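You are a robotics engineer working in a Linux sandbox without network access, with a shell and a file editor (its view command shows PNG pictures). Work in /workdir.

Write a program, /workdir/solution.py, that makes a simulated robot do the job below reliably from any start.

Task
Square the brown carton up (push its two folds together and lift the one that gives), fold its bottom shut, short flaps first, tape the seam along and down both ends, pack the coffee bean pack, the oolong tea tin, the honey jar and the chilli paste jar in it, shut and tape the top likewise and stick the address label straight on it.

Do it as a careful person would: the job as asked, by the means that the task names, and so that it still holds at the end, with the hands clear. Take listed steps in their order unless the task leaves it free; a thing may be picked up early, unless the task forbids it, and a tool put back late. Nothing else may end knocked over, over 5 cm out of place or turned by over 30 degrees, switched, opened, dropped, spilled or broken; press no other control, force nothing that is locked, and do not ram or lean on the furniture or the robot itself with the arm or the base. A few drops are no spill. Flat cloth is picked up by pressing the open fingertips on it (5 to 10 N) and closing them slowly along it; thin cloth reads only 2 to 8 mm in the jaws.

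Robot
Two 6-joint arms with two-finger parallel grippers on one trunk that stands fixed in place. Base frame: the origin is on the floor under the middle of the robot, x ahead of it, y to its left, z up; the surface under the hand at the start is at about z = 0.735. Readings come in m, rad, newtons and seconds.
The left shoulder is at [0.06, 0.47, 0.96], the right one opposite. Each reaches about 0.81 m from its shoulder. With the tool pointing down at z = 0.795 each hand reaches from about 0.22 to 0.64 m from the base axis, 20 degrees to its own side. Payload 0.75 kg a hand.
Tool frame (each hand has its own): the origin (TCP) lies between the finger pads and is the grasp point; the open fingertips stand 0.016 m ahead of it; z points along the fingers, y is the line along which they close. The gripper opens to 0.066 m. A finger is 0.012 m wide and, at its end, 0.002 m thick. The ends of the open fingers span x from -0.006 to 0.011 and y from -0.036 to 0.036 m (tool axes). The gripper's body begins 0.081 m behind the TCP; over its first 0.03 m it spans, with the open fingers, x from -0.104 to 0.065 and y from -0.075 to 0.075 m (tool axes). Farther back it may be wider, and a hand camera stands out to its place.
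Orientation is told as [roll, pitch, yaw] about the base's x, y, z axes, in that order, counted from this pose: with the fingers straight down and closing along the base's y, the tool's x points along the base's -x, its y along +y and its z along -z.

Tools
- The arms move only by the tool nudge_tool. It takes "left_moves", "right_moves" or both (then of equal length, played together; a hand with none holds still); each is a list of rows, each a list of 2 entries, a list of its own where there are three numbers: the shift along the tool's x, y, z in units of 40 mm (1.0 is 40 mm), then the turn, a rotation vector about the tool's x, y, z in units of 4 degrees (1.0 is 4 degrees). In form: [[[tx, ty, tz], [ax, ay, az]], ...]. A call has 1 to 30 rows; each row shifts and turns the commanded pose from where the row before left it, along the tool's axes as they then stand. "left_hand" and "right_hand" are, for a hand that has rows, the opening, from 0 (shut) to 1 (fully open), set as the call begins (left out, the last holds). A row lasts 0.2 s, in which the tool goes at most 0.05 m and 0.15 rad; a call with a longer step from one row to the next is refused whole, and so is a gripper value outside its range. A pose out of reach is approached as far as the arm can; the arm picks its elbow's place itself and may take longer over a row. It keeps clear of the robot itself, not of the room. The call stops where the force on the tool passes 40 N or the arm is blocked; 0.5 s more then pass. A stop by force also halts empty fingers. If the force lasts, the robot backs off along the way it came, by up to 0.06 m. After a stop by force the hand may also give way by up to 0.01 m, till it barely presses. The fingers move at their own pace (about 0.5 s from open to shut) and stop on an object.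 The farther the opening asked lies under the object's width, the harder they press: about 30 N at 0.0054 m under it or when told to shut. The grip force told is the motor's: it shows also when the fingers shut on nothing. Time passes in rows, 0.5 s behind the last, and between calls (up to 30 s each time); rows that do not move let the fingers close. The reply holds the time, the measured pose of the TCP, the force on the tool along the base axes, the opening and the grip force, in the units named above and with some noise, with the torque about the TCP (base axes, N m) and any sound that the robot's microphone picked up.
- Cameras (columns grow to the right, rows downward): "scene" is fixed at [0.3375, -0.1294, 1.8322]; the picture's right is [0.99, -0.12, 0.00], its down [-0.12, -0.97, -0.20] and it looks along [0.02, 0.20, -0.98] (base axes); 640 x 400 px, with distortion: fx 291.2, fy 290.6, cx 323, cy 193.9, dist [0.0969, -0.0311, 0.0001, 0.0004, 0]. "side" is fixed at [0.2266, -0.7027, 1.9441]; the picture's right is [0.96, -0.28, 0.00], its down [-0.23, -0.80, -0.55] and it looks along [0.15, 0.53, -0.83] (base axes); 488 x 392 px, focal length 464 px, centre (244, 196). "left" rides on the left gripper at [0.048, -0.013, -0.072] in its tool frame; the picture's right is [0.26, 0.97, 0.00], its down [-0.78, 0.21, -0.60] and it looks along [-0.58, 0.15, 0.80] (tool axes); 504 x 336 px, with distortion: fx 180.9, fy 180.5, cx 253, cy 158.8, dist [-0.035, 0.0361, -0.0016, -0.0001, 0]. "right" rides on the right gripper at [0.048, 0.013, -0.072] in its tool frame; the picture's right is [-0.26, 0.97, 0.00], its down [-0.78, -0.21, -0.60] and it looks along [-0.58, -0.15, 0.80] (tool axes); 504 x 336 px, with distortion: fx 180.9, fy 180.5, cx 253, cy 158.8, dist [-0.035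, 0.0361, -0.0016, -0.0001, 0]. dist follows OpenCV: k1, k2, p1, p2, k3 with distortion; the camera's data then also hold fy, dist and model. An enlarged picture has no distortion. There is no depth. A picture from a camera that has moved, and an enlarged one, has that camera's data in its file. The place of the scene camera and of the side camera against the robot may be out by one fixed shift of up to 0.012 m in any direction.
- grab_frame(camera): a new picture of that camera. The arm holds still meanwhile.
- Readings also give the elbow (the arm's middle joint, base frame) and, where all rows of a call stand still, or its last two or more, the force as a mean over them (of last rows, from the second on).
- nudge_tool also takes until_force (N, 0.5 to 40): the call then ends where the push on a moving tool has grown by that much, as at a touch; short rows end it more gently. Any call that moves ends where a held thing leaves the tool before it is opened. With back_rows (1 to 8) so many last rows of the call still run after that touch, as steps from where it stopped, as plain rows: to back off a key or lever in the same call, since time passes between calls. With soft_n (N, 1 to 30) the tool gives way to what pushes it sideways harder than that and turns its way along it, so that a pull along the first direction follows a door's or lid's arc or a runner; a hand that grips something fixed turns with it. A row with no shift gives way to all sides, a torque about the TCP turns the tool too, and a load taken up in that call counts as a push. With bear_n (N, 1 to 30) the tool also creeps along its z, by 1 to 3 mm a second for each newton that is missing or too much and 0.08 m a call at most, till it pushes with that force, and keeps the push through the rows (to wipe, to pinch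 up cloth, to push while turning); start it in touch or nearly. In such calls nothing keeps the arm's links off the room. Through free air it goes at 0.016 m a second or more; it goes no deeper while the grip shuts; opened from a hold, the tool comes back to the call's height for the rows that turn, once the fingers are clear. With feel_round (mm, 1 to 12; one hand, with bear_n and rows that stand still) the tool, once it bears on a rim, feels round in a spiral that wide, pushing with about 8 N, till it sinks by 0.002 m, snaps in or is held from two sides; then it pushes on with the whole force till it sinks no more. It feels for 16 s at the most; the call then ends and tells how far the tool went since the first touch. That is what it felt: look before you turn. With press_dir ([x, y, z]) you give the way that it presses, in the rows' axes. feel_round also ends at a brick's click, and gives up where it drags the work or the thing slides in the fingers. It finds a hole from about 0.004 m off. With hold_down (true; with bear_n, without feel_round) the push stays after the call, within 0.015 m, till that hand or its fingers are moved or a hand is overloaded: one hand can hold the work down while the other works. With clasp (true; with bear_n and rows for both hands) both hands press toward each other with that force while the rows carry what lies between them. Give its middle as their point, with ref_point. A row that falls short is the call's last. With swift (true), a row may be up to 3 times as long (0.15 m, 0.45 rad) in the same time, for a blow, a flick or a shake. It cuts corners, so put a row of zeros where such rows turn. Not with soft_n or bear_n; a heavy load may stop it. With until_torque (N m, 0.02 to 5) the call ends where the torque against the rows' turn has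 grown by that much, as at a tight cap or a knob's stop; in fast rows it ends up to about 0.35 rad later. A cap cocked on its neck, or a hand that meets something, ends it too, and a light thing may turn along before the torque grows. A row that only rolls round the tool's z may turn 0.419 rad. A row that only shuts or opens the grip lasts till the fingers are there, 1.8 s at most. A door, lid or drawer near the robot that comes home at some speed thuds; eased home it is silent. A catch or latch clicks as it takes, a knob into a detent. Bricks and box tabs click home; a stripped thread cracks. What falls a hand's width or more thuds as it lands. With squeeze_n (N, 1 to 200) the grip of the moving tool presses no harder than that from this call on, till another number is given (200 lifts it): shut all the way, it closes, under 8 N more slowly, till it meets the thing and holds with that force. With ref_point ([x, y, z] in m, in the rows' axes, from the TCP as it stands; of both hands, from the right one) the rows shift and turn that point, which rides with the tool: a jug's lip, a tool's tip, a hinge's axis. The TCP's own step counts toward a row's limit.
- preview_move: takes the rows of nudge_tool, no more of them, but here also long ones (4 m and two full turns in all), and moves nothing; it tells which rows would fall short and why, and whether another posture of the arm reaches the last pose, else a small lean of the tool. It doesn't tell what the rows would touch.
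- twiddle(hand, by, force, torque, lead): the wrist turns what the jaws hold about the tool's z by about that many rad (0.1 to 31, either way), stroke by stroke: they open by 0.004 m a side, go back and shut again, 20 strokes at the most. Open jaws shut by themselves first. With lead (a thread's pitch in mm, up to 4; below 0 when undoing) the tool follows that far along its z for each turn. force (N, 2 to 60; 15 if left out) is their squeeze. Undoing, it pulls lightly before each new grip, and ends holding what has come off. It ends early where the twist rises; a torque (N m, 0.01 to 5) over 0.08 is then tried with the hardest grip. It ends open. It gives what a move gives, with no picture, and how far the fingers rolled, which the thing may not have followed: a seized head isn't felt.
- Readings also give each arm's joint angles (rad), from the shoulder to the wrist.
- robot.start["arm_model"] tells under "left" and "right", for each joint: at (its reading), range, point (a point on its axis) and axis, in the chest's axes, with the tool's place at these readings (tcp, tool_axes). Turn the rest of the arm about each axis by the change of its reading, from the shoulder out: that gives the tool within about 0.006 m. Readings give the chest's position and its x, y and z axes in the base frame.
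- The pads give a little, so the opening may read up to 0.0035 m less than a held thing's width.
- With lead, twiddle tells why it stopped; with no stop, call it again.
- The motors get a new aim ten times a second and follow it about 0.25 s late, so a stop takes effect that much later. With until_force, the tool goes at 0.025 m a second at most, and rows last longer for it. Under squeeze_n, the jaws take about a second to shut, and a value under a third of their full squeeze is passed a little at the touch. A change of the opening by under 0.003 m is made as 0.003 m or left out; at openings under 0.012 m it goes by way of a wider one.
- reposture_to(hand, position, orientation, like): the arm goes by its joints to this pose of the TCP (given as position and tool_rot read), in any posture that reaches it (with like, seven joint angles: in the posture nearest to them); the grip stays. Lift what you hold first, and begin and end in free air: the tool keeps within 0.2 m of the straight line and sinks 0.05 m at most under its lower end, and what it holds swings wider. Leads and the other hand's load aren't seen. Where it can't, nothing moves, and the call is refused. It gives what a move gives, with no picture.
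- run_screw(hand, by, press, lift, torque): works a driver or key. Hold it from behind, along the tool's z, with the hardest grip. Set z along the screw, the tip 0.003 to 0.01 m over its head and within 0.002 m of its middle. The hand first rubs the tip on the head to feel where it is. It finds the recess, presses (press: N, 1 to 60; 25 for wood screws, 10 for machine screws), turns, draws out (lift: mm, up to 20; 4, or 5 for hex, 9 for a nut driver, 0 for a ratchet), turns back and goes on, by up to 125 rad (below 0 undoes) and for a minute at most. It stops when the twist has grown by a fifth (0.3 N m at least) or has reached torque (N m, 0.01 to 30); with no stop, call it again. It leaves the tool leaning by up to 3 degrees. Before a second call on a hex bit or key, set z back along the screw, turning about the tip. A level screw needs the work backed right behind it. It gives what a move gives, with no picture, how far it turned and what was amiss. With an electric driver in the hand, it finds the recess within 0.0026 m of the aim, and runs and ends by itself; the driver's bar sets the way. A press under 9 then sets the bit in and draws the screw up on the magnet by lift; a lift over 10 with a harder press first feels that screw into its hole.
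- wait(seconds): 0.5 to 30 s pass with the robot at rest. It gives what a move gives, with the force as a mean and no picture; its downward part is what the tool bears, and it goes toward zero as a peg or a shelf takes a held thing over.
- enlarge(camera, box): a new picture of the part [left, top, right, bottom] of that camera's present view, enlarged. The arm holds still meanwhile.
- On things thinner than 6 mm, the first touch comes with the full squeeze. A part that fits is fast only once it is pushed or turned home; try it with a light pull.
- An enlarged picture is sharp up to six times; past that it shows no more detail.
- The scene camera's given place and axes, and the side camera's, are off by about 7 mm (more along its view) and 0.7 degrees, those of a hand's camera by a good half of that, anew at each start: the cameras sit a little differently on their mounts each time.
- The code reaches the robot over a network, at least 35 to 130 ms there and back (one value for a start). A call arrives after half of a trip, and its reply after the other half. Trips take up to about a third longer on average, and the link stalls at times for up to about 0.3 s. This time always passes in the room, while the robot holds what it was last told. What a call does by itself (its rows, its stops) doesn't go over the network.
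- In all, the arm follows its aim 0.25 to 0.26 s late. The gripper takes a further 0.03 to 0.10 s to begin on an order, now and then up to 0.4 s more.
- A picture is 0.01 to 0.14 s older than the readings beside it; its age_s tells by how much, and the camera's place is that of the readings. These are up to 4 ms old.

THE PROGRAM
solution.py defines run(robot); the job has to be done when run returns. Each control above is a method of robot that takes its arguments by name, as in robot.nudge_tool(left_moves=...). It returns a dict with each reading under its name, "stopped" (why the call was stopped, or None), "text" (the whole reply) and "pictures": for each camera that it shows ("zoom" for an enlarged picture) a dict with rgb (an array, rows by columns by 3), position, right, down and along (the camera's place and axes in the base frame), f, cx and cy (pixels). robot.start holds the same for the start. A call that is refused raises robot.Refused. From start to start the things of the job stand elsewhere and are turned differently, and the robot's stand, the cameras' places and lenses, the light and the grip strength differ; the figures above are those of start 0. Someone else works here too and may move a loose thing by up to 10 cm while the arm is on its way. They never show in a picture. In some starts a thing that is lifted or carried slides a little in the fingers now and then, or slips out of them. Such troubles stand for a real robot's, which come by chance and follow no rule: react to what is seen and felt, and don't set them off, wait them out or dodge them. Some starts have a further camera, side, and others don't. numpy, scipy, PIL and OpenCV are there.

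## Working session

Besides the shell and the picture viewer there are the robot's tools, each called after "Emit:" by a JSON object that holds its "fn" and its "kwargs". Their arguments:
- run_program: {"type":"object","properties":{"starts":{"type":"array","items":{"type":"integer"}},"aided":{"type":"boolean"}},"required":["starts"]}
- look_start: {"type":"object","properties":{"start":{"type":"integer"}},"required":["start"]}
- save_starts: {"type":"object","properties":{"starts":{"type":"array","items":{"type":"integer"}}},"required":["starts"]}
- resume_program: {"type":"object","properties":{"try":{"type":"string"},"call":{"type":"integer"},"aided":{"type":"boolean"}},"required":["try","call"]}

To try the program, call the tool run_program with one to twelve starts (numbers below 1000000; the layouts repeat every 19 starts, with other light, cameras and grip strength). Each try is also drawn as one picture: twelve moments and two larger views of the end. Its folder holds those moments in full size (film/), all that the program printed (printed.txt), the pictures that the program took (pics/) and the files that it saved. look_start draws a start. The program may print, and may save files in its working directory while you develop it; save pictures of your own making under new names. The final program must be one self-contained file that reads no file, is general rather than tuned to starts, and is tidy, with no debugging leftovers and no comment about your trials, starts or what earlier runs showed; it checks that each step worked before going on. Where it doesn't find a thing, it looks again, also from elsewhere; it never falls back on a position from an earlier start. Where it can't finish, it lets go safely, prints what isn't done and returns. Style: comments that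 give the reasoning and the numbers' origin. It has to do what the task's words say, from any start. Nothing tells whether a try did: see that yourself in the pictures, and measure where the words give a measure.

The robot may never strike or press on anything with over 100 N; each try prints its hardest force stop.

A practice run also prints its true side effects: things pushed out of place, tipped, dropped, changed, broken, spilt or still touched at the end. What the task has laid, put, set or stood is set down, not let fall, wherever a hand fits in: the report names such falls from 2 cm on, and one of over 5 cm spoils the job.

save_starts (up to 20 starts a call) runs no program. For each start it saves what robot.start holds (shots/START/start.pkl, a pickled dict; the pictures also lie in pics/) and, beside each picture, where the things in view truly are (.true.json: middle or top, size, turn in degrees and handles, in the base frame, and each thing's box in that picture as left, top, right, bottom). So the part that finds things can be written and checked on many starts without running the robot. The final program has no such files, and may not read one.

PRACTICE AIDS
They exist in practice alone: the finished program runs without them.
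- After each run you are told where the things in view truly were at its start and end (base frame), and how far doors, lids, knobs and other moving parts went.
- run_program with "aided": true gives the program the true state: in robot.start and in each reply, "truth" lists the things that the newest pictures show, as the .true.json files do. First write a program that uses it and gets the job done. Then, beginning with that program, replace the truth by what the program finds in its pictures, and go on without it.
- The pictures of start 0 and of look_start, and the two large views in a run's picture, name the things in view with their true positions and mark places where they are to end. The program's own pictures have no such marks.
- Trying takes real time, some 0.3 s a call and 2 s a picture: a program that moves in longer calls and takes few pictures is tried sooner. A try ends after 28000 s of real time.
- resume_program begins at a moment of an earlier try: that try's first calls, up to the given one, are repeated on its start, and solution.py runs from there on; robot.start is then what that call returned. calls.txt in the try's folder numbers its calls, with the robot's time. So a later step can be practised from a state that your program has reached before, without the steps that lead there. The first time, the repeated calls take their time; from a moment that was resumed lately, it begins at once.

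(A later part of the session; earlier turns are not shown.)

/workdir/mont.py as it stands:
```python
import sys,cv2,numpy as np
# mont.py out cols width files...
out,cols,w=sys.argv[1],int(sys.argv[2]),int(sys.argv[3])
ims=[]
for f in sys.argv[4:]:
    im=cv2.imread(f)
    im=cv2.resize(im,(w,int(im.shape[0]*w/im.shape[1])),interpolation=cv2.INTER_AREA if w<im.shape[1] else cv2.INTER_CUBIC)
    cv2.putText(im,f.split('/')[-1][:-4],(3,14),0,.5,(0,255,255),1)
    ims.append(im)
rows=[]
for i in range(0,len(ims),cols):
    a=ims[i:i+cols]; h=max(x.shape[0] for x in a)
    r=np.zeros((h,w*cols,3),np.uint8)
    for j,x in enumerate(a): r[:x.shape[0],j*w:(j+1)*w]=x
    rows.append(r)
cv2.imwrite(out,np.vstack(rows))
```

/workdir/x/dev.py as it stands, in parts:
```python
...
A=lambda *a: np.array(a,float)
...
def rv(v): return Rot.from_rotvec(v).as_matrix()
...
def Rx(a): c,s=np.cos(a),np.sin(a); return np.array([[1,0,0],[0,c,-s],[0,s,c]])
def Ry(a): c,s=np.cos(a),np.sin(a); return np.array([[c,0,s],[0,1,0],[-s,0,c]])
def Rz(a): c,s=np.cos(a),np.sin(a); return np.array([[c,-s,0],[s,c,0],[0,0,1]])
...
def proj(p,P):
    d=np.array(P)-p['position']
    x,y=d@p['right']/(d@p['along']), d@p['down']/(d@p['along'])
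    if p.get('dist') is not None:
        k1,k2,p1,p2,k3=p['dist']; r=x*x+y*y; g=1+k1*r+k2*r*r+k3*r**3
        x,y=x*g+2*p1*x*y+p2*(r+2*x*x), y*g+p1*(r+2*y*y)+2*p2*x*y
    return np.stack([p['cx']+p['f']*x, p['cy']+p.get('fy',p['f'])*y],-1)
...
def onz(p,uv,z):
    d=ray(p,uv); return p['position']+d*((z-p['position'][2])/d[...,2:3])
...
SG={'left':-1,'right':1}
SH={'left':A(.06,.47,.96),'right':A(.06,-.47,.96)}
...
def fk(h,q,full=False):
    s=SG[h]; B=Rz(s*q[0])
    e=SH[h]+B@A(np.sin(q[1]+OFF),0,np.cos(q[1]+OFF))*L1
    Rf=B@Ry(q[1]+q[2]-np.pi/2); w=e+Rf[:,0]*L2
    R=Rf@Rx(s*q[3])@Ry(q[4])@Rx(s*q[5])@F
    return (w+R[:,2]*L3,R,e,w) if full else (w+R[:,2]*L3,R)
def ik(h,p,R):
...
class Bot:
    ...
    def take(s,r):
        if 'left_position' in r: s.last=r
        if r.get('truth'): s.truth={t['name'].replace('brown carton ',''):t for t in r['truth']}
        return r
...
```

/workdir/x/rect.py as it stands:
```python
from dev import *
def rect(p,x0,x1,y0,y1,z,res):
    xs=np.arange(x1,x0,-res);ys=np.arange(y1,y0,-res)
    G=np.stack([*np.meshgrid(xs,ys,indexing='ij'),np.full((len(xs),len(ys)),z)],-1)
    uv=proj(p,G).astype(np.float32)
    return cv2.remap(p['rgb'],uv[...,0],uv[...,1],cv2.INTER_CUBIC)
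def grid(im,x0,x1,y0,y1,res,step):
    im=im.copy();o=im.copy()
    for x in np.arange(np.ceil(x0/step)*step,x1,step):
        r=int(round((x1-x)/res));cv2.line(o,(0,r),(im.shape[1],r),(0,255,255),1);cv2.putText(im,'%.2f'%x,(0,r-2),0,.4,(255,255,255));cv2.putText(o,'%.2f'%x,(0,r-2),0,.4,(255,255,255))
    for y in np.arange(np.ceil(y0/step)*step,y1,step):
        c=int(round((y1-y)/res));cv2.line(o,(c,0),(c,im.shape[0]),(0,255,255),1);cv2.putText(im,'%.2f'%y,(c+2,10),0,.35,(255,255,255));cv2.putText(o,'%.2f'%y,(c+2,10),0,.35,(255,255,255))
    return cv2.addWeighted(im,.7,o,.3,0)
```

```bash
cd /workdir; ls -la runs/*/cal.pkl
```

```text
-rw-r--r-- 1 agent agent 29047144 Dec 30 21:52 runs/006_start0/cal.pkl
-rw-r--r-- 1 agent agent 29047082 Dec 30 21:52 runs/006_start16/cal.pkl
-rw-r--r-- 1 agent agent 29046283 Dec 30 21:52 runs/006_start7/cal.pkl
```

```bash
cd /workdir/x; cat > cal1.py <<'E'
from rect import *
import sys
from scipy.optimize import least_squares
RES=.001;BOX=(.15,.95,-.75,.75);TZ=.735
def gridpts(box,res,z):
    xs=np.arange(box[1],box[0],-res);ys=np.arange(box[3],box[2],-res)
    return np.stack([*np.meshgrid(xs,ys,indexing='ij'),np.full((len(xs),len(ys)),z)],-1)
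G=gridpts(BOX,RES,TZ)
def warp(p,blur=0):
    uv=proj(p,G).astype(np.float32);H,W=p['rgb'].shape[:2]
    d=G-p['position'];al=d@p['along']
    ok=(uv[...,0]>1)&(uv[...,0]<W-2)&(uv[...,1]>1)&(uv[...,1]<H-2)&(al>.5*np.linalg.norm(d,axis=-1))
    im=cv2.remap(p['rgb'],uv[...,0],uv[...,1],cv2.INTER_LINEAR)
    return im,ok,d
def band(im):
    g=np.log(im[...,:2].mean(-1).astype(np.float32)+10)
    return cv2.GaussianBlur(g,(0,0),1.2)-cv2.GaussianBlur(g,(0,0),6)
def moved(p,x):
    q=dict(p);q['position']=p['position']+x[:3];M=rv(x[3:])
    for k in('right','down','along'):q[k]=M@p[k]
    return q
def locate(p,ob,ook,dbg=None):
    x=np.zeros(6)
    for S,Wd in ((45,24),(8,20)):
        q=moved(p,x);im,ok,d=warp(q);ok&=(np.linalg.norm(d,axis=-1)<.42)&(im[...,0]>70)&(im[...,0]>1.15*im[...,2])
        hb=band(im);ok=cv2.erode((ok&ook).astype(np.uint8),np.ones((2*Wd+1,2*Wd+1),np.uint8))
        P=[];U=[]
        for r in range(S+Wd,G.shape[0]-S-Wd-1,14):
            for c in range(S+Wd,G.shape[1]-S-Wd-1,14):
                if not ok[r,c]: continue
                m=cv2.matchTemplate(ob[r-S-Wd:r+S+Wd+1,c-S-Wd:c+S+Wd+1],hb[r-Wd:r+Wd+1,c-Wd:c+Wd+1],cv2.TM_CCOEFF_NORMED)
                _,v,_,(j,i)=cv2.minMaxLoc(m)
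                if v<.55 or min(i,j)<1 or max(i,j)>2*S-1: continue
                di=.5*(m[i-1,j]-m[i+1,j])/(m[i-1,j]-2*v+m[i+1,j]);dj=.5*(m[i,j-1]-m[i,j+1])/(m[i,j-1]-2*v+m[i,j+1])
                P.append(G[r,c]-RES*A(i+di-S,j+dj-S,0));U.append(proj(q,G[r,c]))
        if len(P)<12: return None
        P=np.array(P);U=np.array(U)
        for sc in (.008,.003,.001) if S>10 else (.002,.0007):
            f=lambda x:np.r_[(onz(moved(p,x),U,TZ)-P)[:,:2].ravel(),x[:3]*.02,x[3:]*.004]
            x=least_squares(f,x,loss='cauchy',f_scale=sc).x
    e=np.linalg.norm(f(x)[:-6].reshape(-1,2),axis=1)
    return x,P[e<.002],U[e<.002],len(e),np.median(e)
if __name__=='__main__':
  for s in (7,0,16):
    d=pickle.load(open(f'../runs/006_start{s}/cal.pkl','rb'))
    o=np.zeros(G.shape,np.uint8);ook=np.zeros(G.shape[:2],bool)
    for p in d['scene']:
        im,ok,_=warp(p);o[ok]=im[ok];ook|=ok
    cv2.imwrite(f'../v/o{s}.png',o[:,:,::-1]);ob=band(o);out=[]
    for h,q,(pp,R),q0,p,txt,cmd in d['hand']:
        r=locate(p,ob,ook)
        out.append(r)
        if s==7: print(h,np.round(q,2),None if r is None else (np.round(r[0][:3]*1000,1),np.round(r[0][3:]/D,1),len(r[1]),r[3],round(r[4]*1000,2)))
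    pickle.dump(out,open(f'loc{s}.pkl','wb'))
E
time python3 cal1.py | sed 's/array//g;s/np.float64//'
```

```text
left [ 0.82  0.04  1.7  -0.07  1.14 -0.93] (([ 12. ,  -4.1, -15.1]), ([ 0.1, -3.5, -1. ]), 121, 169, (0.78))
left [0.01 0.02 2.   0.42 1.46 0.49] (([ 10.8,   5.1, -12.4]), ([ 1.4, -2.3, -1.2]), 171, 323, (1.62))
left [0.09 0.42 1.57 0.56 1.5  0.24] (([ 10.1,   4.7, -11.7]), ([ 1.3, -2. , -0.3]), 318, 446, (0.63))
left [ 0.26  0.57  0.96  0.17  1.94 -0.63] (([ 13.1,   0.6, -11.6]), ([ 0.5, -2.4, -0.2]), 252, 373, (0.75))
left [0.84 0.77 0.68 0.12 1.24 1.4 ] (([ 11.2,   8.9, -15.3]), ([-0.9, -2.9, -1.4]), 187, 228, (1.1))
left [0.49 0.09 1.78 0.11 1.28 0.21] (([  9.7,   6.3, -23.4]), ([ 0. , -4.8, -1.2]), 227, 323, (1.25))
left [ 0.33 -0.17  2.12  0.46  0.98  0.76] (([ 13.2,   5.7, -10.9]), ([ 1.1, -2.5, -0.9]), 234, 389, (1.29))
left [ 0.5   0.16  1.62  0.35  1.31 -0.69] (([ 11.1,   4.1, -22.8]), ([-0.5, -4.2, -0.5]), 195, 315, (1.44))
left [0.8  0.3  1.83 0.97 0.7  0.18] (([  9.1,   7.6, -22.5]), ([-0.1, -4.5, -0.8]), 171, 252, (1.26))
left [ 0.48  0.25  1.55 -0.18  1.33 -0.19] (([15.9,  2. , -9.3]), ([-0.3, -2.6, -1.5]), 254, 340, (0.73))
left [0.66 0.23 1.85 0.45 1.12 1.04] (([  7.3,   7.4, -21.5]), ([ 0.7, -4.3, -1.4]), 327, 381, (1.02))
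left [ 0.31  0.18  2.    0.55  1.28 -0.11] (([ 10.6,   6.8, -21.6]), ([ 0.5, -3.7, -0.9]), 219, 390, (1.72))
left [ 0.22 -0.26  2.11  0.08  1.17  0.16] (([ 13.5,  -8.3, -17. ]), ([ 2.8, -3.4, -0.6]), 111, 206, (1.79))
left [ 0.43 -0.1   2.28 -0.11  0.81  0.67] (([17.4,  9.8, -5.1]), ([ 0. , -2.3, -2.1]), 146, 199, (1.04))
left [0.65 0.19 1.91 0.34 0.78 0.81] (([ 13.2,  10.6, -10.5]), ([ 0.1, -2.8, -1.4]), 229, 355, (1.05))
left [ 0.25  0.31  1.45  0.2   1.7  -0.52] (([  2.5,  -1.2, -19. ]), ([ 0.9, -4.6, -0.3]), 183, 354, (1.87))
left [ 0.38 -0.18  2.13 -0.08  1.25 -0.82] (([ 17.8, -11.7, -13.2]), ([ 2.3, -2.8, -0.9]), 125, 239, (1.93))
left [ 0.79  0.1   1.79 -0.23  1.4   1.4 ] (([10.7, 11.7, -8.4]), ([-0.9, -2.5, -2.4]), 214, 283, (0.98))
left [ 0.98  0.57  1.29 -0.16  1.36 -0.11] (([ 10.5,   5.8, -21.4]), ([-1.3, -4.5, -1.6]), 222, 325, (1.24))
left [0.51 0.31 1.5  0.61 1.39 0.45] (([  9.7,   1.8, -20.1]), ([ 1.1, -3.5, -0.4]), 254, 438, (1.25))
left [-0.08 -0.32  2.27  0.62  1.19 -0.28] (([ 10.7, -15.4, -15.1]), ([ 4.7, -3.3,  0.3]), 121, 200, (1.61))
left [0.53 0.54 1.2  0.29 1.74 0.24] (([  8.9,   7. , -19.2]), ([ 0.1, -3.7, -0.4]), 244, 518, (2.19))
left [ 0.02 -0.11  2.17  0.61  1.12 -0.14] (([  7.7,  -3.8, -23.8]), ([ 3. , -4.4, -0.3]), 184, 304, (1.63))
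left [ 0.35  0.51  1.37  0.29  1.33 -0.02] (([  7. ,   2.5, -19. ]), ([ 1.1, -4.5, -0.3]), 151, 283, (1.88))
right [ 0.48  0.46  1.39 -0.25  1.68 -1.23] (([ -0.5,  11. , -19.6]), ([ 3.4, -3.9, -4. ]), 143, 174, (0.87))
right [0.78 0.5  1.16 0.05 1.56 1.03] (([ 9.9,  9.9, -2.9]), ([ 5.2, -0.2, -3.7]), 152, 291, (1.88))
right [-0.04 -0.05  2.13  0.54  1.08 -0.17] (([ 84.1,  34.6, -16.6]), ([-5. , 12.3, -5.9]), 31, 46, (1.46))
right [ 0.41 -0.11  1.88 -0.17  1.42 -0.42] (([  7.1,  10.3, -11. ]), ([ 4.9, -2.4, -3.5]), 90, 107, (0.37))
right [ 0.74  0.39  1.42 -0.09  1.18 -0.28] (([  6.1,   6.2, -18.4]), ([ 6.1, -2.2, -3.4]), 141, 286, (2.02))
right [0.57 0.22 1.89 0.42 0.88 0.52] (([  9.5,  10. , -12.6]), ([ 3.8, -3.3, -5.8]), 90, 196, (2.53))
right [ 0.71  0.53  1.02 -0.2   1.84  1.11] (([ 5.2,  8.5, -6.8]), ([ 5.4, -1.5, -2.5]), 80, 110, (0.57))
right [ 0.9   0.77  0.93 -0.34  1.28 -0.64] (([10.7,  6.1, -9.3]), ([ 6.1,  0.3, -2.4]), 205, 283, (0.64))
right [0.53 0.36 1.35 0.39 1.7  1.47] (([-2.8, 18.7, -3.5]), ([ 2.3, -3.7, -5.5]), 133, 244, (1.84))
right [ 0.17  0.52  1.4   0.48  1.66 -0.84] (([ -1.5,  -9.7, -15.3]), ([ 5.1, -4.1, -2.5]), 14, 16, (1.26))
right [0.71 0.88 0.68 0.46 1.28 0.31] (([11.2,  6. ,  2.2]), ([ 5.3,  0. , -4.8]), 177, 254, (0.46))
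right [0.96 0.48 1.17 0.09 1.63 1.87] (([ 3.8, 22.8, -9.1]), ([ 3.8, -1.5, -3.7]), 129, 183, (0.91))
right [ 0.1   0.32  1.78  0.48  1.56 -0.8 ] None
right [ 0.45  0.22  1.78  0.22  1.34 -0.68] (([51.2, 83.3, 21.5]), ([-14. ,   6.6,  -8. ]), 15, 58, (4.69))
right [ 0.12  0.34  1.32  0.25  1.7  -0.99] (([  5.6,   8.5, -10.4]), ([ 3.3, -3.1, -4.5]), 129, 137, (0.29))
right [0.44 0.35 1.69 0.64 0.87 0.8 ] (([15.1,  3.5,  1.3]), ([ 3.6, -1.3, -6.2]), 327, 405, (0.45))
right [ 0.73  0.09  2.   -0.31  0.95  0.88] (([  0.4,   9.2, -58.5]), ([ 1.1, -7.8, -1.3]), 11, 36, (2.6))
right [ 0.26  0.07  1.99 -0.06  0.8   0.86] (([ 8.2,  8.7, -4.6]), ([ 4. , -3.3, -4.1]), 222, 235, (0.29))
right [ 0.61  0.46  1.16  0.19  1.92 -0.93] (([-18.1,   6.8,  -9.7]), ([ 3.6, -4.9, -7.1]), 33, 118, (3.64))
right [0.87 0.86 0.79 0.31 1.33 0.3 ] (([  9.3,   3.8, -11.1]), ([ 6.3, -0.7, -3.8]), 260, 347, (1.03))
right [0.34 0.1  2.04 0.43 1.12 0.49] (([10.3, 12.4, -4. ]), ([ 2.9, -2.7, -6.1]), 123, 161, (0.44))
right [0.58 0.23 1.65 0.27 1.47 0.22] (([ 26.3,  12.2, -13.4]), ([ 3.5,  2. , -6.2]), 105, 226, (2.54))
right [ 0.69  0.22  1.78  0.33  1.16 -0.04] (([  4.9,  14.7, -11.1]), ([ 3.3, -2.2, -6.2]), 186, 270, (1.08))
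right [ 0.16  0.22  1.5   0.41  1.36 -0.21] (([ 9.2,  8.4, -5.8]), ([ 3.7, -2.5, -5. ]), 103, 120, (0.22))/workdir/x/cal1.py:10: RuntimeWarning: overflow encountered in cast
  uv=proj(p,G).astype(np.float32);H,W=p['rgb'].shape[:2]

real	1m21.754s
user	1m19.779s
sys	0m3.112s
```

```bash
cd /workdir/x; cat > cal2.py <<'E'
from rect import *
import sys,warnings;warnings.simplefilter('ignore')
from scipy.optimize import least_squares
from cal1 import *
def woodmask(o,ook):
    f=cv2.GaussianBlur(o.astype(np.float32),(0,0),3)+1
    a=np.log(f[...,0]/f[...,1]);b=np.log(f[...,1]/f[...,2]);l=np.log(f[...,0])
    c=(slice(280,650),slice(250,1250))
    return a,b,l
for s in (7,0,16):
    d=pickle.load(open(f'../runs/006_start{s}/cal.pkl','rb'))
    o=np.zeros(G.shape,np.uint8);ook=np.zeros(G.shape[:2],bool)
    for p in d['scene']:
        im,ok,_=warp(p);o[ok]=im[ok];ook|=ok
    T={t['name']:t for t in d['truth']}
    def cut(c,sx,sy,yaw):
        L=(G-A(*c))@Rz(yaw*D); ook[(abs(L[...,0])<sx/2)&(abs(L[...,1])<sy/2)]=False
    fx,fy=T['address label']['centre'][0]+.026,T['address label']['centre'][1]
    c=T['brown carton'];cut(A(*c['centre'])+Rz(c['yaw']*D)@A(.075,0,0),.41,.29,c['yaw'])
    cut(np.mean([T[k]['centre'] for k in T if 'jar' in k or 'tin' in k or 'pack' in k],0),.25,.25,T['honey jar']['yaw'])
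    cut(A(fx+.01,fy,0),.2,.2,0);cut(A(fx+.05,fy+.16,0),.26,.16,0);cut(A(fx-.09,fy+.14,0),.15,.06,0)
    ook&=(G[...,0]>fx-.17)&(G[...,1]>fy-.15)&(G[...,1]<fy+1.0)&~((G[...,0]>fx+.21)&(G[...,1]>fy+.24))
    v=o.copy();v[~ook]//=3;cv2.imwrite(f'../v/o{s}.png',v[:,:,::-1]);ob=band(o);out=[]
    sift=cv2.SIFT_create(contrastThreshold=.02)
    g8=lambda b:np.clip(b*900+128,0,255).astype(np.uint8)
    k0,d0=sift.detectAndCompute(g8(ob),ook.astype(np.uint8))
    P0=np.array([A(BOX[1]-k.pt[1]*RES,BOX[3]-k.pt[0]*RES,TZ) for k in k0])
    for h,q,(pp,R),q0,p,txt,cmd in d['hand']:
        im,ok,dd=warp(p);ok&=(np.linalg.norm(dd,axis=-1)<.55)&(im[...,0]>60)
        k1,d1=sift.detectAndCompute(g8(band(im)),cv2.erode(ok.astype(np.uint8),np.ones((15,15),np.uint8)))
        P1=np.array([A(BOX[1]-k.pt[1]*RES,BOX[3]-k.pt[0]*RES,TZ) for k in k1])
        M=np.sqrt(np.maximum(0,(d1**2).sum(1)[:,None]+(d0**2).sum(1)-2*d1@d0.T));M[np.linalg.norm(P1[:,None]-P0,axis=-1)>.1]=1e4
        j=M.argmin(1);S=np.sort(M,1);g=S[:,0]<.8*S[:,1]
        r=None
        if g.sum()>=8:
            Hm,inl=cv2.findHomography(P1[g,:2]*1e3,P0[j[g],:2]*1e3,cv2.RANSAC,2.)
            inl=inl.ravel()>0;P=P0[j[g]][inl];U=proj(p,P1[g][inl])
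            if inl.sum()>=10:
                f=lambda x:np.r_[(onz(moved(p,x),U,TZ)-P)[:,:2].ravel(),x[:3]*.01,x[3:]*.002]
                x=least_squares(f,np.zeros(6),loss='cauchy',f_scale=.001).x
                e=np.linalg.norm(f(x)[:-6].reshape(-1,2),axis=1);r=(x,P,U,g.sum(),np.median(e))
        out.append(r)
        print(None if r is None else (len(r[1]),round(float(r[4])*1000,1)),end=' ')
    print()
    pickle.dump(out,open(f'loc{s}.pkl','wb'))
E
time python3 cal2.py; cd ..; python3 mont.py v/m.png 2 750 v/o7.png v/o0.png v/o16.png
```

```text
(22, 0.7) (57, 0.7) (83, 0.7) (86, 0.8) (36, 0.7) (44, 0.6) (57, 0.9) (64, 0.7) (16, 0.9) (90, 0.7) (43, 0.7) (67, 0.8) (21, 0.9) (11, 0.5) (56, 0.6) (81, 0.7) (34, 0.6) (21, 1.1) (51, 0.6) (51, 0.6) (33, 0.8) (67, 0.8) (43, 0.6) (74, 0.5) (91, 0.7) (89, 0.7) (85, 0.7) (83, 0.9) (85, 0.7) (83, 0.8) (93, 0.9) (93, 0.7) (81, 0.6) (30, 0.5) (107, 0.7) (15, 0.9) (24, 0.4) (40, 0.9) (137, 0.8) (188, 0.8) (33, 0.9) (92, 0.8) (25, 0.5) (63, 0.7) (97, 0.7) (61, 0.9) (43, 0.8) (117, 0.7) 
(24, 0.0) (36, 0.0) (26, 0.9) (37, 1.2) (21, 0.7) (22, 1.1) (30, 0.0) (24, 0.7) (20, 0.1) (36, 0.6) (23, 0.9) (19, 1.3) (101, 0.0) (63, 0.0) (19, 0.7) (24, 0.7) None (180, 0.0) (18, 0.5) (22, 1.0) (50, 0.0) (28, 0.9) (19, 1.0) (31, 0.7) (11, 12.4) (64, 0.8) (13, 1.3) (13, 63.8) (37, 0.8) (16, 0.8) (52, 0.8) (57, 0.5) (44, 0.7) (19, 0.8) (40, 0.5) (28, 0.1) (10, 0.0) (12, 0.7) (50, 0.6) (65, 0.7) (11, 6.8) (15, 0.6) None (35, 1.1) (13, 0.6) (52, 0.6) (28, 0.5) (27, 0.9) 
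(34, 0.8) (50, 0.7) (28, 0.8) (57, 0.7) (91, 0.6) (68, 0.7) (38, 0.8) (29, 0.7) (21, 0.6) (71, 0.7) (10, 1.0) (46, 0.6) (42, 0.7) (30, 0.7) (48, 0.7) (64, 0.8) (62, 0.6) (27, 0.5) (38, 0.5) (68, 0.8) (36, 0.7) (81, 0.7) (29, 0.7) (57, 0.7) None (61, 0.6) (54, 0.7) (61, 0.7) (50, 0.7) (14, 0.4) (61, 0.8) (66, 0.6) (32, 0.6) (19, 1.5) (41, 0.6) None None (11, 1.0) (61, 0.6) (63, 0.7) (12, 0.5) (31, 0.6) None (63, 0.8) None (42, 0.7) (37, 0.7) (54, 0.8) 
real	1m38.721s
user	1m58.441s
sys	0m13.177s
```

View /workdir/v/m.png

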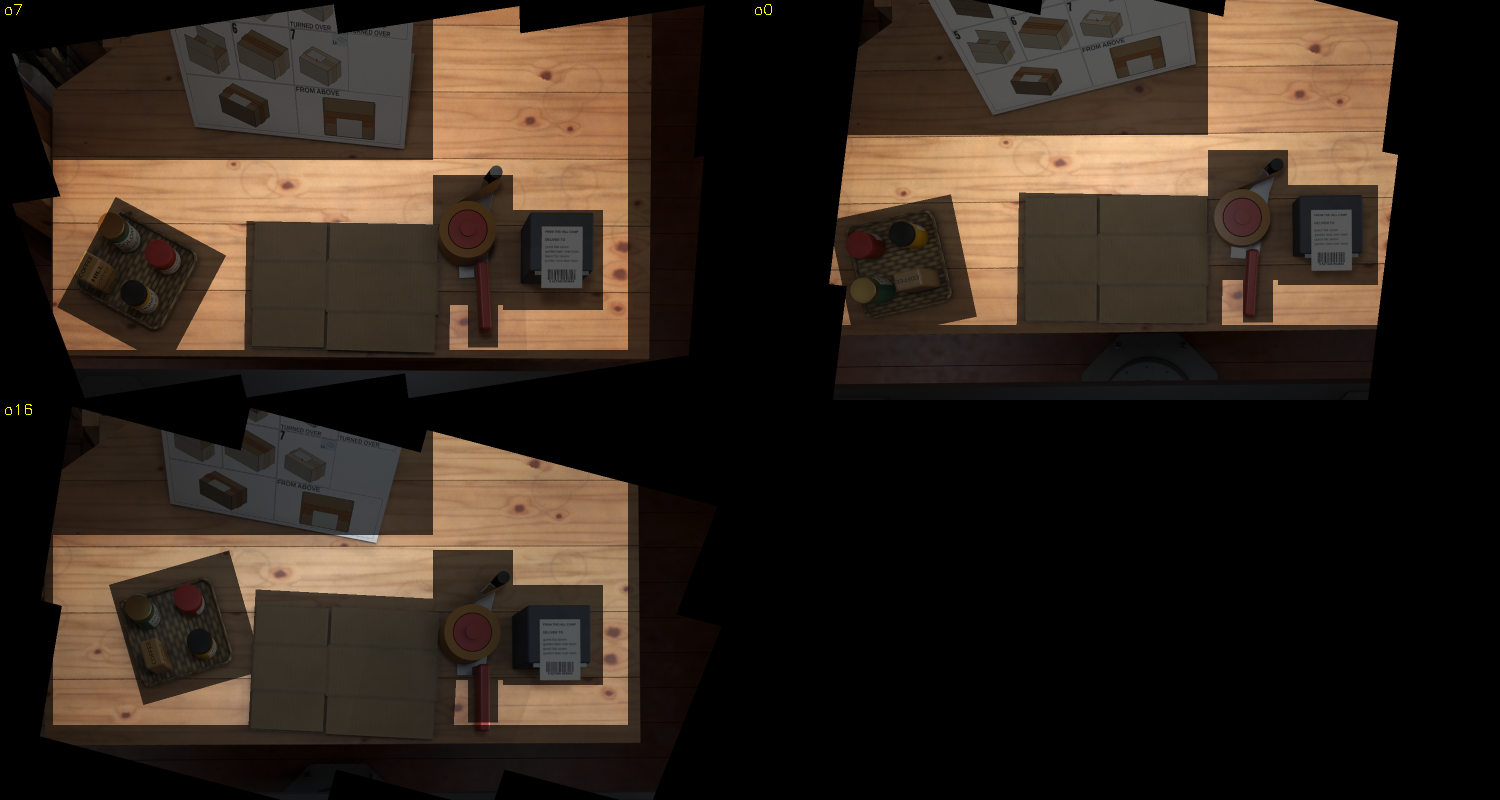

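```bash
cd /workdir/x; cat > cal3.py <<'E'
from rect import *
from cal1 import moved,TZ
from scipy.optimize import least_squares
def jac(h,q):
    p,R,e,w=fk(h,q,True);s=SG[h];B=Rz(s*q[0]);Rf=B@Ry(q[1]+q[2]-np.pi/2)
    ax=[s*Z,B[:,1],B[:,1],s*Rf[:,0],(Rf@Rx(s*q[3]))[:,1],s*R[:,2]]
    return ax,[SH[h],SH[h],e,w,w,w]
def grav(h,q):
    p,R,e,w=fk(h,q,True);ax,pt=jac(h,q)
    ms=[(.8,SH[h]*.3+e*.7,2),(.8,(e+w)/2,4),(.55,w+R@A(-.012,0,.07),6)]
    return np.array([sum(ax[i]@np.cross(c-pt[i],-9.81*m*Z) for m,c,n in ms if i<n) for i in range(6)])
def camof(h,p,q,dq,m,pose):
    P0,Ra=fk(h,q);P1,Rb=fk(h,q+dq);o=dict(p)
    Rb2=Rb@rv(m[3:6])
    o['position']=P1+Rb@(Ra.T@(p['position']-P0)+m[:3])
    for k in('right','down','along'):o[k]=Rb2@Ra.T@p[k]
    return o
if __name__=='__main__':
 for s in (7,16,0):
    d=pickle.load(open(f'../runs/006_start{s}/cal.pkl','rb'));L=pickle.load(open(f'loc{s}.pkl','rb'))
    obs=[]
    for (h,q,pose,q0,p,txt,cmd),r in zip(d['hand'],L):
        if r is None or not .0004<r[4]<.0012 or len(r[1])<18: continue
        p={k:v for k,v in p.items() if k!='rgb'}
        k=np.linspace(0,len(r[1])-1,18).astype(int)
        obs.append((h,q,p,r[1][k],r[2][k],np.sign(q-q0),grav(h,q),pose,q-min(ik(h,*cmd),key=lambda a:abs(a-q).sum())))
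    C=d['scene'][0]['position']
    for name,use in (('off',[1,0,0,0]),('+grav',[1,1,0,0]),('+dir',[1,1,1,0]),('+err',[1,1,0,1]),('all',[1,1,1,1])):
        def f(x):
            out=[]
            for h,q,p,P,U,sg,g,pose,er in obs:
                a=x[6:36] if h=='left' else x[36:66]
                dq=a[:6]+use[1]*a[12:18]*g+use[2]*a[18:24]*sg+use[3]*a[24:30]*er*50
                r=(P-C)@rv(x[3:6]).T;c=C+x[:3];Pw=c+r*((TZ-c[2])/r[:,2:3])
                out.append((proj(camof(h,p,q,dq,a[6:12],pose),Pw)-U).ravel())
            pr=np.r_[[.01]*3,[.012]*3,np.tile(np.r_[[.06]*6,[.004]*3,[.007]*3,[.05]*18],2)]
            return np.r_[np.concatenate(out),x/pr*.5]
        r=least_squares(f,np.zeros(66),loss='soft_l1',x_scale=.01);x=r.x
        print(s,name,len(obs),'med px',np.median(abs(r.fun[:-66])).round(2),'cost',round(r.cost))
        if name in('all',):
            print(' scene',x[:3]*1000,x[3:6]/D)
            for a in (x[6:36],x[36:66]): print('  off',np.round(a[:6]/D,1),'mount',np.round(a[6:9]*1e3,1),np.round(a[9:12]/D,1),'g',np.round(a[12:18]/D,2),'dir',np.round(a[18:24]/D,2),'err',np.round(a[24:30]*50,2))
 print(np.array([o[6] for o in obs]).round(2)[::4]);print(np.array([o[8]/D for o in obs]).round(2)[::4])
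E
time python3 cal3.py
```

```text
7 off 45 med px 0.47 cost 383
7 +grav 45 med px 0.43 cost 341
7 +dir 45 med px 0.37 cost 276
7 +err 45 med px 0.41 cost 262
7 all 45 med px 0.37 cost 242
 scene [-8.181  -9.7828  6.785 ] [ 0.086  -0.1092  0.9215]
  off [-0.2 -0.1 -0.1 -1.2 -1.6 -0.4] mount [-1.8  4.1  4.5] [ 0.2 -0.4 -0. ] g [-0.    0.04  0.    0.64  0.11  3.94] dir [-0.04 -0.18 -0.05 -0.02 -0.07 -0.16] err [ 0.28 -0.15  0.05  0.18  0.02  0.1 ]
  off [-0.8  0.4 -1.8  3.5 -3.4  1.6] mount [ 1.9 -3.   7. ] [-0.1 -0.1 -0.1] g [ 0.   -0.08  0.44  1.4   0.49  4.17] dir [-0.01  0.02  0.06 -0.05 -0.03 -0.07] err [ 0.39 -0.04  0.07  0.13  0.12  0.18]
16 off 38 med px 0.36 cost 217
16 +grav 38 med px 0.32 cost 189
16 +dir 38 med px 0.3 cost 175
16 +err 38 med px 0.31 cost 177
16 all 38 med px 0.29 cost 166
 scene [-3.0557 -7.7127  4.2724] [-0.4681 -0.3988  0.3196]
  off [-1.5 -0.9  0.3  2.6  1.7  1.6] mount [-1.6 -3.   2. ] [ 0.2  0.3 -0.3] g [-0.    0.1   0.06 -0.38  0.09  0.28] dir [-0.03  0.01 -0.02 -0.08 -0.03 -0.02] err [-0.02  0.03  0.    0.01 -0.01  0.02]
  off [-0.2  0.2 -0.1  2.6  0.2  1.7] mount [ 2.1 -1.5 -2.1] [-0.1 -0.3  0.2] g [ 0.   -0.05  0.09 -0.31 -1.35 -1.74] dir [ 0.01 -0.01 -0.06  0.01 -0.03  0.  ] err [0.14 0.02 0.02 0.06 0.09 0.04]
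0 off 27 med px 0.45 cost 297
0 +grav 27 med px 0.43 cost 283
0 +dir 27 med px 0.36 cost 239
0 +err 27 med px 0.38 cost 237
0 all 27 med px 0.36 cost 214
 scene [10.2849 -2.4257 16.6713] [-0.1395  1.4548 -0.1312]
  off [ 1.6  0.3  0.5 -5.2  1.2 -0.9] mount [ 3.8  3.5 -4.2] [-0.1 -0.9  0. ] g [-0.    0.03 -0.11 -2.58 -2.77  1.56] dir [-0.07 -0.09 -0.1   0.06 -0.07  0.08] err [0.01 0.09 0.08 0.1  0.02 0.37]
  off [ 1.2 -1.6  0.6 -1.  -3.4  0.3] mount [-0.3  5.4 -5. ] [ 0.2 -0.2  0. ] g [ 0.    0.08  0.3  -0.63  0.91 -2.38] dir [-0.13  0.08 -0.   -0.13 -0.01 -0.23] err [-0.25  0.09  0.07  0.07  0.01  0.07]
[[ 0.    5.91  2.37 -0.16 -0.09  0.03]
 [ 0.    4.87  2.73 -0.15  0.06  0.01]
 [ 0.    5.48  2.61 -0.1  -0.06  0.02]
 [ 0.    3.25  2.35 -0.15 -0.    0.03]
 [ 0.    6.52  2.7   0.12 -0.07 -0.02]
 [ 0.    7.94  2.93 -0.14  0.14  0.03]
 [ 0.    5.12  2.49 -0.08 -0.02  0.01]]
[[ -0.16   2.58   3.47   0.21  -5.39  -2.88]
 [ -0.29   1.69   5.28   0.6   -6.6   -1.75]
 [ -0.     0.8    5.78  -0.11  -6.75  -0.66]
 [  0.65   5.52   2.83   1.67  -5.92  -4.37]
 [ -0.64  -0.21  10.18   1.29 -10.18   1.22]
 [ -0.64  -0.08   9.76   2.24  -7.59  -5.38]
 [ -0.91   2.27   6.75   0.93  -9.05  -2.86]]
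real	1m19.327s
user	1m43.282s
sys	0m0.243s
```

```bash
cd /workdir
grep -n '!!' runs/006_start*/log.txt | cut -c1-300 | head; grep right runs/006_start0/log.txt | cut -c1-160 | head -16
```

```text
runs/006_start0/log.txt:3:   !! ['right hand out of reach, approached as far as the arm can: row 3 (row 3: joint 5 at its end (1 is at the shoulder); short by 0.025 m and 0.0 rad)']
runs/006_start16/log.txt:3:   !! ['right hand out of reach, approached as far as the arm can: row 2 (row 2: the arm is stretched; short by 0.028 m and 0.0 rad)']
t=1.3 right cmd [ 0.2891 -0.0231  1.15  ] err [  0.2  -1.  -50.5] rot [-0.1  0.1 -0.1] F [-1.  -1.8 -0.4] w 0.066 0.1 q [1.1  0.76 0.24 0.   2.15 1.1 ]
   !! ['right hand out of reach, approached as far as the arm can: row 3 (row 3: joint 5 at its end (1 is at the shoulder); short by 0.025 m and 0.0 rad)']
t=5.6 right cmd [ 0.22 -0.66  1.15] err [ -4.9   0.2 -54.3] rot [1.7 0.2 0.1] F [-1.4  1.2 -2.3] w 0.066 0.1 q [-0.9  -0.35  1.81  0.02  1.71 -0.1 ]
t=70.7 right cmd [ 0.35 -0.3   1.05] err [ -4.2  -1.7 -53. ] rot [ 0.5  0.7 -0.4] F [-3.1 -0.8 -1.7] w 0.066 0.1 q [ 0.52 -0.06  1.86  0.01  1.35  0.53]
t=73.8 right cmd [ 0.4383 -0.3249  0.9365] err [ -2.   -3.6 -50.1] rot [ 0.6  0.6 -0.8] F [-5.1 -2.   0.2] w 0.066 0.1 q [ 0.48  0.53  1.47 -0.24  1.54 -1.21]
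t=77.2 right cmd [ 0.3954 -0.1236  0.9698] err [ -3.   -5.8 -63.9] rot [-1.1  1.8  0.2] F [-0.9 -0.9 -1.7] w 0.066 0.1 q [0.77 0.55 1.3  0.06 1.4  1.01]
t=79.2 right cmd [ 0.3768 -0.3943  0.9428] err [ -3.7   0.5 -55.5] rot [ 0.5  0.6 -0. ] F [ 4.   0.  -1.3] w 0.066 0.0 q [-0.05  0.04  2.23  0.62  0.93 -0.3 ]
t=81.7 right cmd [ 0.3573 -0.3762  1.015 ] err [ -3.7  -3.7 -60.3] rot [ 0.6  1.6 -0.8] F [ 0.3  0.1 -2. ] w 0.066 0.0 q [ 0.4  -0.07  2.02 -0.16  1.25 -0.41]
t=83.7 right cmd [ 0.4363 -0.148   0.9441] err [ -3.4  -4.3 -51.9] rot [-0.3  0.6 -0.3] F [-3.  -3.6 -0.3] w 0.066 0.0 q [ 0.73  0.45  1.51 -0.08  1.04 -0.27]
t=86.3 right cmd [ 0.3783 -0.19    0.9105] err [ -0.9  -1.5 -58.9] rot [-0.1  0.9  0.5] F [ 3.1  1.7 -1. ] w 0.066 0.0 q [0.56 0.3  1.96 0.51 0.73 0.4 ]
t=88.1 right cmd [ 0.4286 -0.2031  1.0031] err [ -1.4  -4.1 -51.3] rot [ 1.1  0.3 -0.1] F [-4.2 -3.4 -2.1] w 0.066 0.0 q [ 0.7   0.53  1.2  -0.18  1.67  1.13]
t=91.5 right cmd [ 0.4712 -0.0494  0.9117] err [  0.3  -5.3 -51.7] rot [-0.3  0.4 -0.7] F [-3.4 -5.   0. ] w 0.066 0.2 q [ 0.9   0.8   1.03 -0.34  1.15 -0.6 ]
t=95.9 right cmd [ 0.3722 -0.1992  1.0104] err [  0.6  -1.6 -60.8] rot [-0.5  1.1  0.5] F [3.4 3.2 0.9] w 0.066 0.1 q [0.52 0.39 1.48 0.39 1.56 1.4 ]
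t=99.3 right cmd [ 0.4446 -0.3124  0.9253] err [ -3.9  -0.7 -50.9] rot [ 0.7  0.2 -0.4] F [-4.1 -0.3  0.4] w 0.066 0.1 q [ 0.16  0.59  1.48  0.49  1.54 -0.93]
t=101.9 right cmd [0.4808 0.0061 0.9389] err [ -1.3  -8.6 -50.2] rot [-0.3  0.6  0. ] F [-5.7 -5.1 -0.5] w 0.066 0.0 q [0.7  0.87 0.87 0.51 1.13 0.22]
t=104.5 right cmd [ 0.304  -0.0799  0.9915] err [  3.   -1.1 -61. ] rot [-0.7  0.4  0.1] F [ 2.7  4.2 -0.1] w 0.066 0.1 q [0.96 0.49 1.31 0.11 1.47 1.85]
```

```bash
cd /workdir/x; cat > cal4.py <<'E'
from cal3 import *
for s in (7,16,0):
    d=pickle.load(open(f'../runs/006_start{s}/cal.pkl','rb'));L=pickle.load(open(f'loc{s}.pkl','rb'))
    obs=[];E={'left':[],'right':[]}
    for (h,q,pose,q0,p,txt,cmd),r in zip(d['hand'],L):
        qc=min(ik(h,*cmd),key=lambda a:abs(a-q).sum());E[h].append((q-qc,q-q0,grav(h,q)))
        if r is None or not .0004<r[4]<.0012 or len(r[1])<18: continue
        p={k:v for k,v in p.items() if k!='rgb'}
        obs.append((h,q,p,r[1],r[2]))
    for h in SG:
        if h=='right' and s!=7: continue
        e,dq,g=map(np.array,zip(*E[h]))
        for j in range(6):
            k=abs(dq[:,j])>.1;M=np.c_[np.sign(dq[k,j]),g[k,j],np.ones(k.sum())][:,[0,1] if j in(1,2) else [0,2]]
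            c=np.linalg.lstsq(M,e[k,j]/D,rcond=None)[0];print(s,h,j,c.round(3),'res',np.std(e[k,j]/D-M@c).round(2))
    if s==7:
        e,dq,g=map(np.array,zip(*E['left']));print(np.c_[e[:,1:3]/D,dq[:,1:3],g[:,1:3]].round(2))
    C=d['scene'][0]['position']
    def f(x):
        out=[]
        for h,q,p,P,U in obs:
            a=x[6:18] if h=='left' else x[18:30]
            r=(P-C)@rv(x[3:6]).T;c=C+x[:3];Pw=c+r*((TZ-c[2])/r[:,2:3])
            out.append((proj(camof(h,p,q,a[:6],a[6:12],0),Pw)-U).ravel()*(18/len(P))**.5)
        return np.r_[np.concatenate(out),x/np.r_[[.01]*3,[.012]*3,np.tile(np.r_[[.06]*6,[.004]*3,[.007]*3],2)]*.5]
    x=least_squares(f,np.zeros(30),loss='soft_l1',x_scale=.01).x
    pickle.dump(x,open(f'off{s}.pkl','wb'));print(x[6:12]/D,x[18:24]/D)
E
python3 cal4.py
```

```text
7 left 0 [-0.288 -0.073] res 0.2
7 left 1 [-1.058  0.185] res 0.24
7 left 2 [-0.451 -0.07 ] res 0.29
7 left 3 [-0.342 -0.073] res 0.22
7 left 4 [-0.267  0.11 ] res 0.3
7 left 5 [-0.355  0.066] res 0.21
7 right 0 [-0.185  0.062] res 0.1
7 right 1 [-0.927  0.084] res 0.54
7 right 2 [-0.484 -0.007] res 0.57
7 right 3 [-0.101 -0.395] res 0.32
7 right 4 [-0.395 -0.031] res 0.4
7 right 5 [-0.235  0.127] res 0.26
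[[ 0.1  -0.01  0.12 -0.01  4.23  2.9 ]
 [ 1.26 -0.87 -0.02  0.31  3.69  2.45]
 [-0.23  0.2   0.4  -0.43  5.82  2.5 ]
 [-0.11  0.41  0.15 -0.61  6.72  2.72]
 [ 0.73 -0.71  0.2  -0.28  7.67  2.95]
 [ 1.76 -0.43 -0.68  1.1   4.37  2.73]
 [ 1.71 -0.84 -0.26  0.34  2.88  2.73]
 [-0.03  0.35  0.33 -0.5   4.79  2.82]
 [ 0.35 -0.8   0.14  0.21  5.33  2.59]
 [ 2.2   0.01 -0.05 -0.27  5.25  2.79]
 [ 1.99 -0.82 -0.01  0.29  4.85  2.45]
 [ 1.44 -0.24 -0.06  0.16  4.36  2.27]
 [ 1.76 -0.58 -0.43  0.11  2.44  2.79]
 [-0.36 -0.44  0.16  0.17  2.94  2.4 ]
 [-0.22  0.43  0.3  -0.38  4.74  2.55]
 [-0.01  0.28  0.12 -0.46  5.48  2.68]
 [ 1.76 -0.74 -0.49  0.68  2.74  2.61]
 [-0.21  0.51  0.28 -0.34  4.32  2.61]
 [ 0.17  0.22  0.46 -0.51  6.69  2.72]
 [ 2.08 -0.59 -0.26  0.22  5.54  2.76]
 [ 1.48 -0.62 -0.62  0.77  2.    2.68]
 [-0.23  0.87  0.86 -1.07  6.55  2.69]
 [ 1.33 -0.55 -0.66  0.97  3.03  2.55]
 [-0.22  0.39  0.62 -0.8   6.42  2.71]]
[-0.2871  0.0928 -0.0496 -1.252  -1.647  -0.4183] [-0.8902 -0.1152 -0.3234  3.3764 -3.7393  1.4983]
16 left 0 [-0.266  0.007] res 0.14
16 left 1 [-2.036  1.08 ] res 2.91
16 left 2 [-0.654  2.719] res 1.67
16 left 3 [1.919 2.073] res 2.28
16 left 4 [  0.076 -10.662] res 1.78
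16 left 5 [-0.602 -3.603] res 4.44
[-1.5621  0.1845 -0.0808  2.6955  2.0321  1.3853] [-0.343  -0.0361 -0.0328  2.5729 -0.4993  1.6103]
0 left 0 [-0.273  0.005] res 0.24
0 left 1 [-1.771  0.607] res 1.82
0 left 2 [-0.747  1.703] res 1.4
0 left 3 [0.839 0.667] res 1.19
0 left 4 [-0.099 -6.425] res 1.02
0 left 5 [-0.69  -1.702] res 2.43
[ 1.2585  0.5851 -0.4961 -5.0908  2.3049 -1.6028] [ 1.0505 -0.3262  0.9297 -0.9078 -2.7033  0.0242]
```

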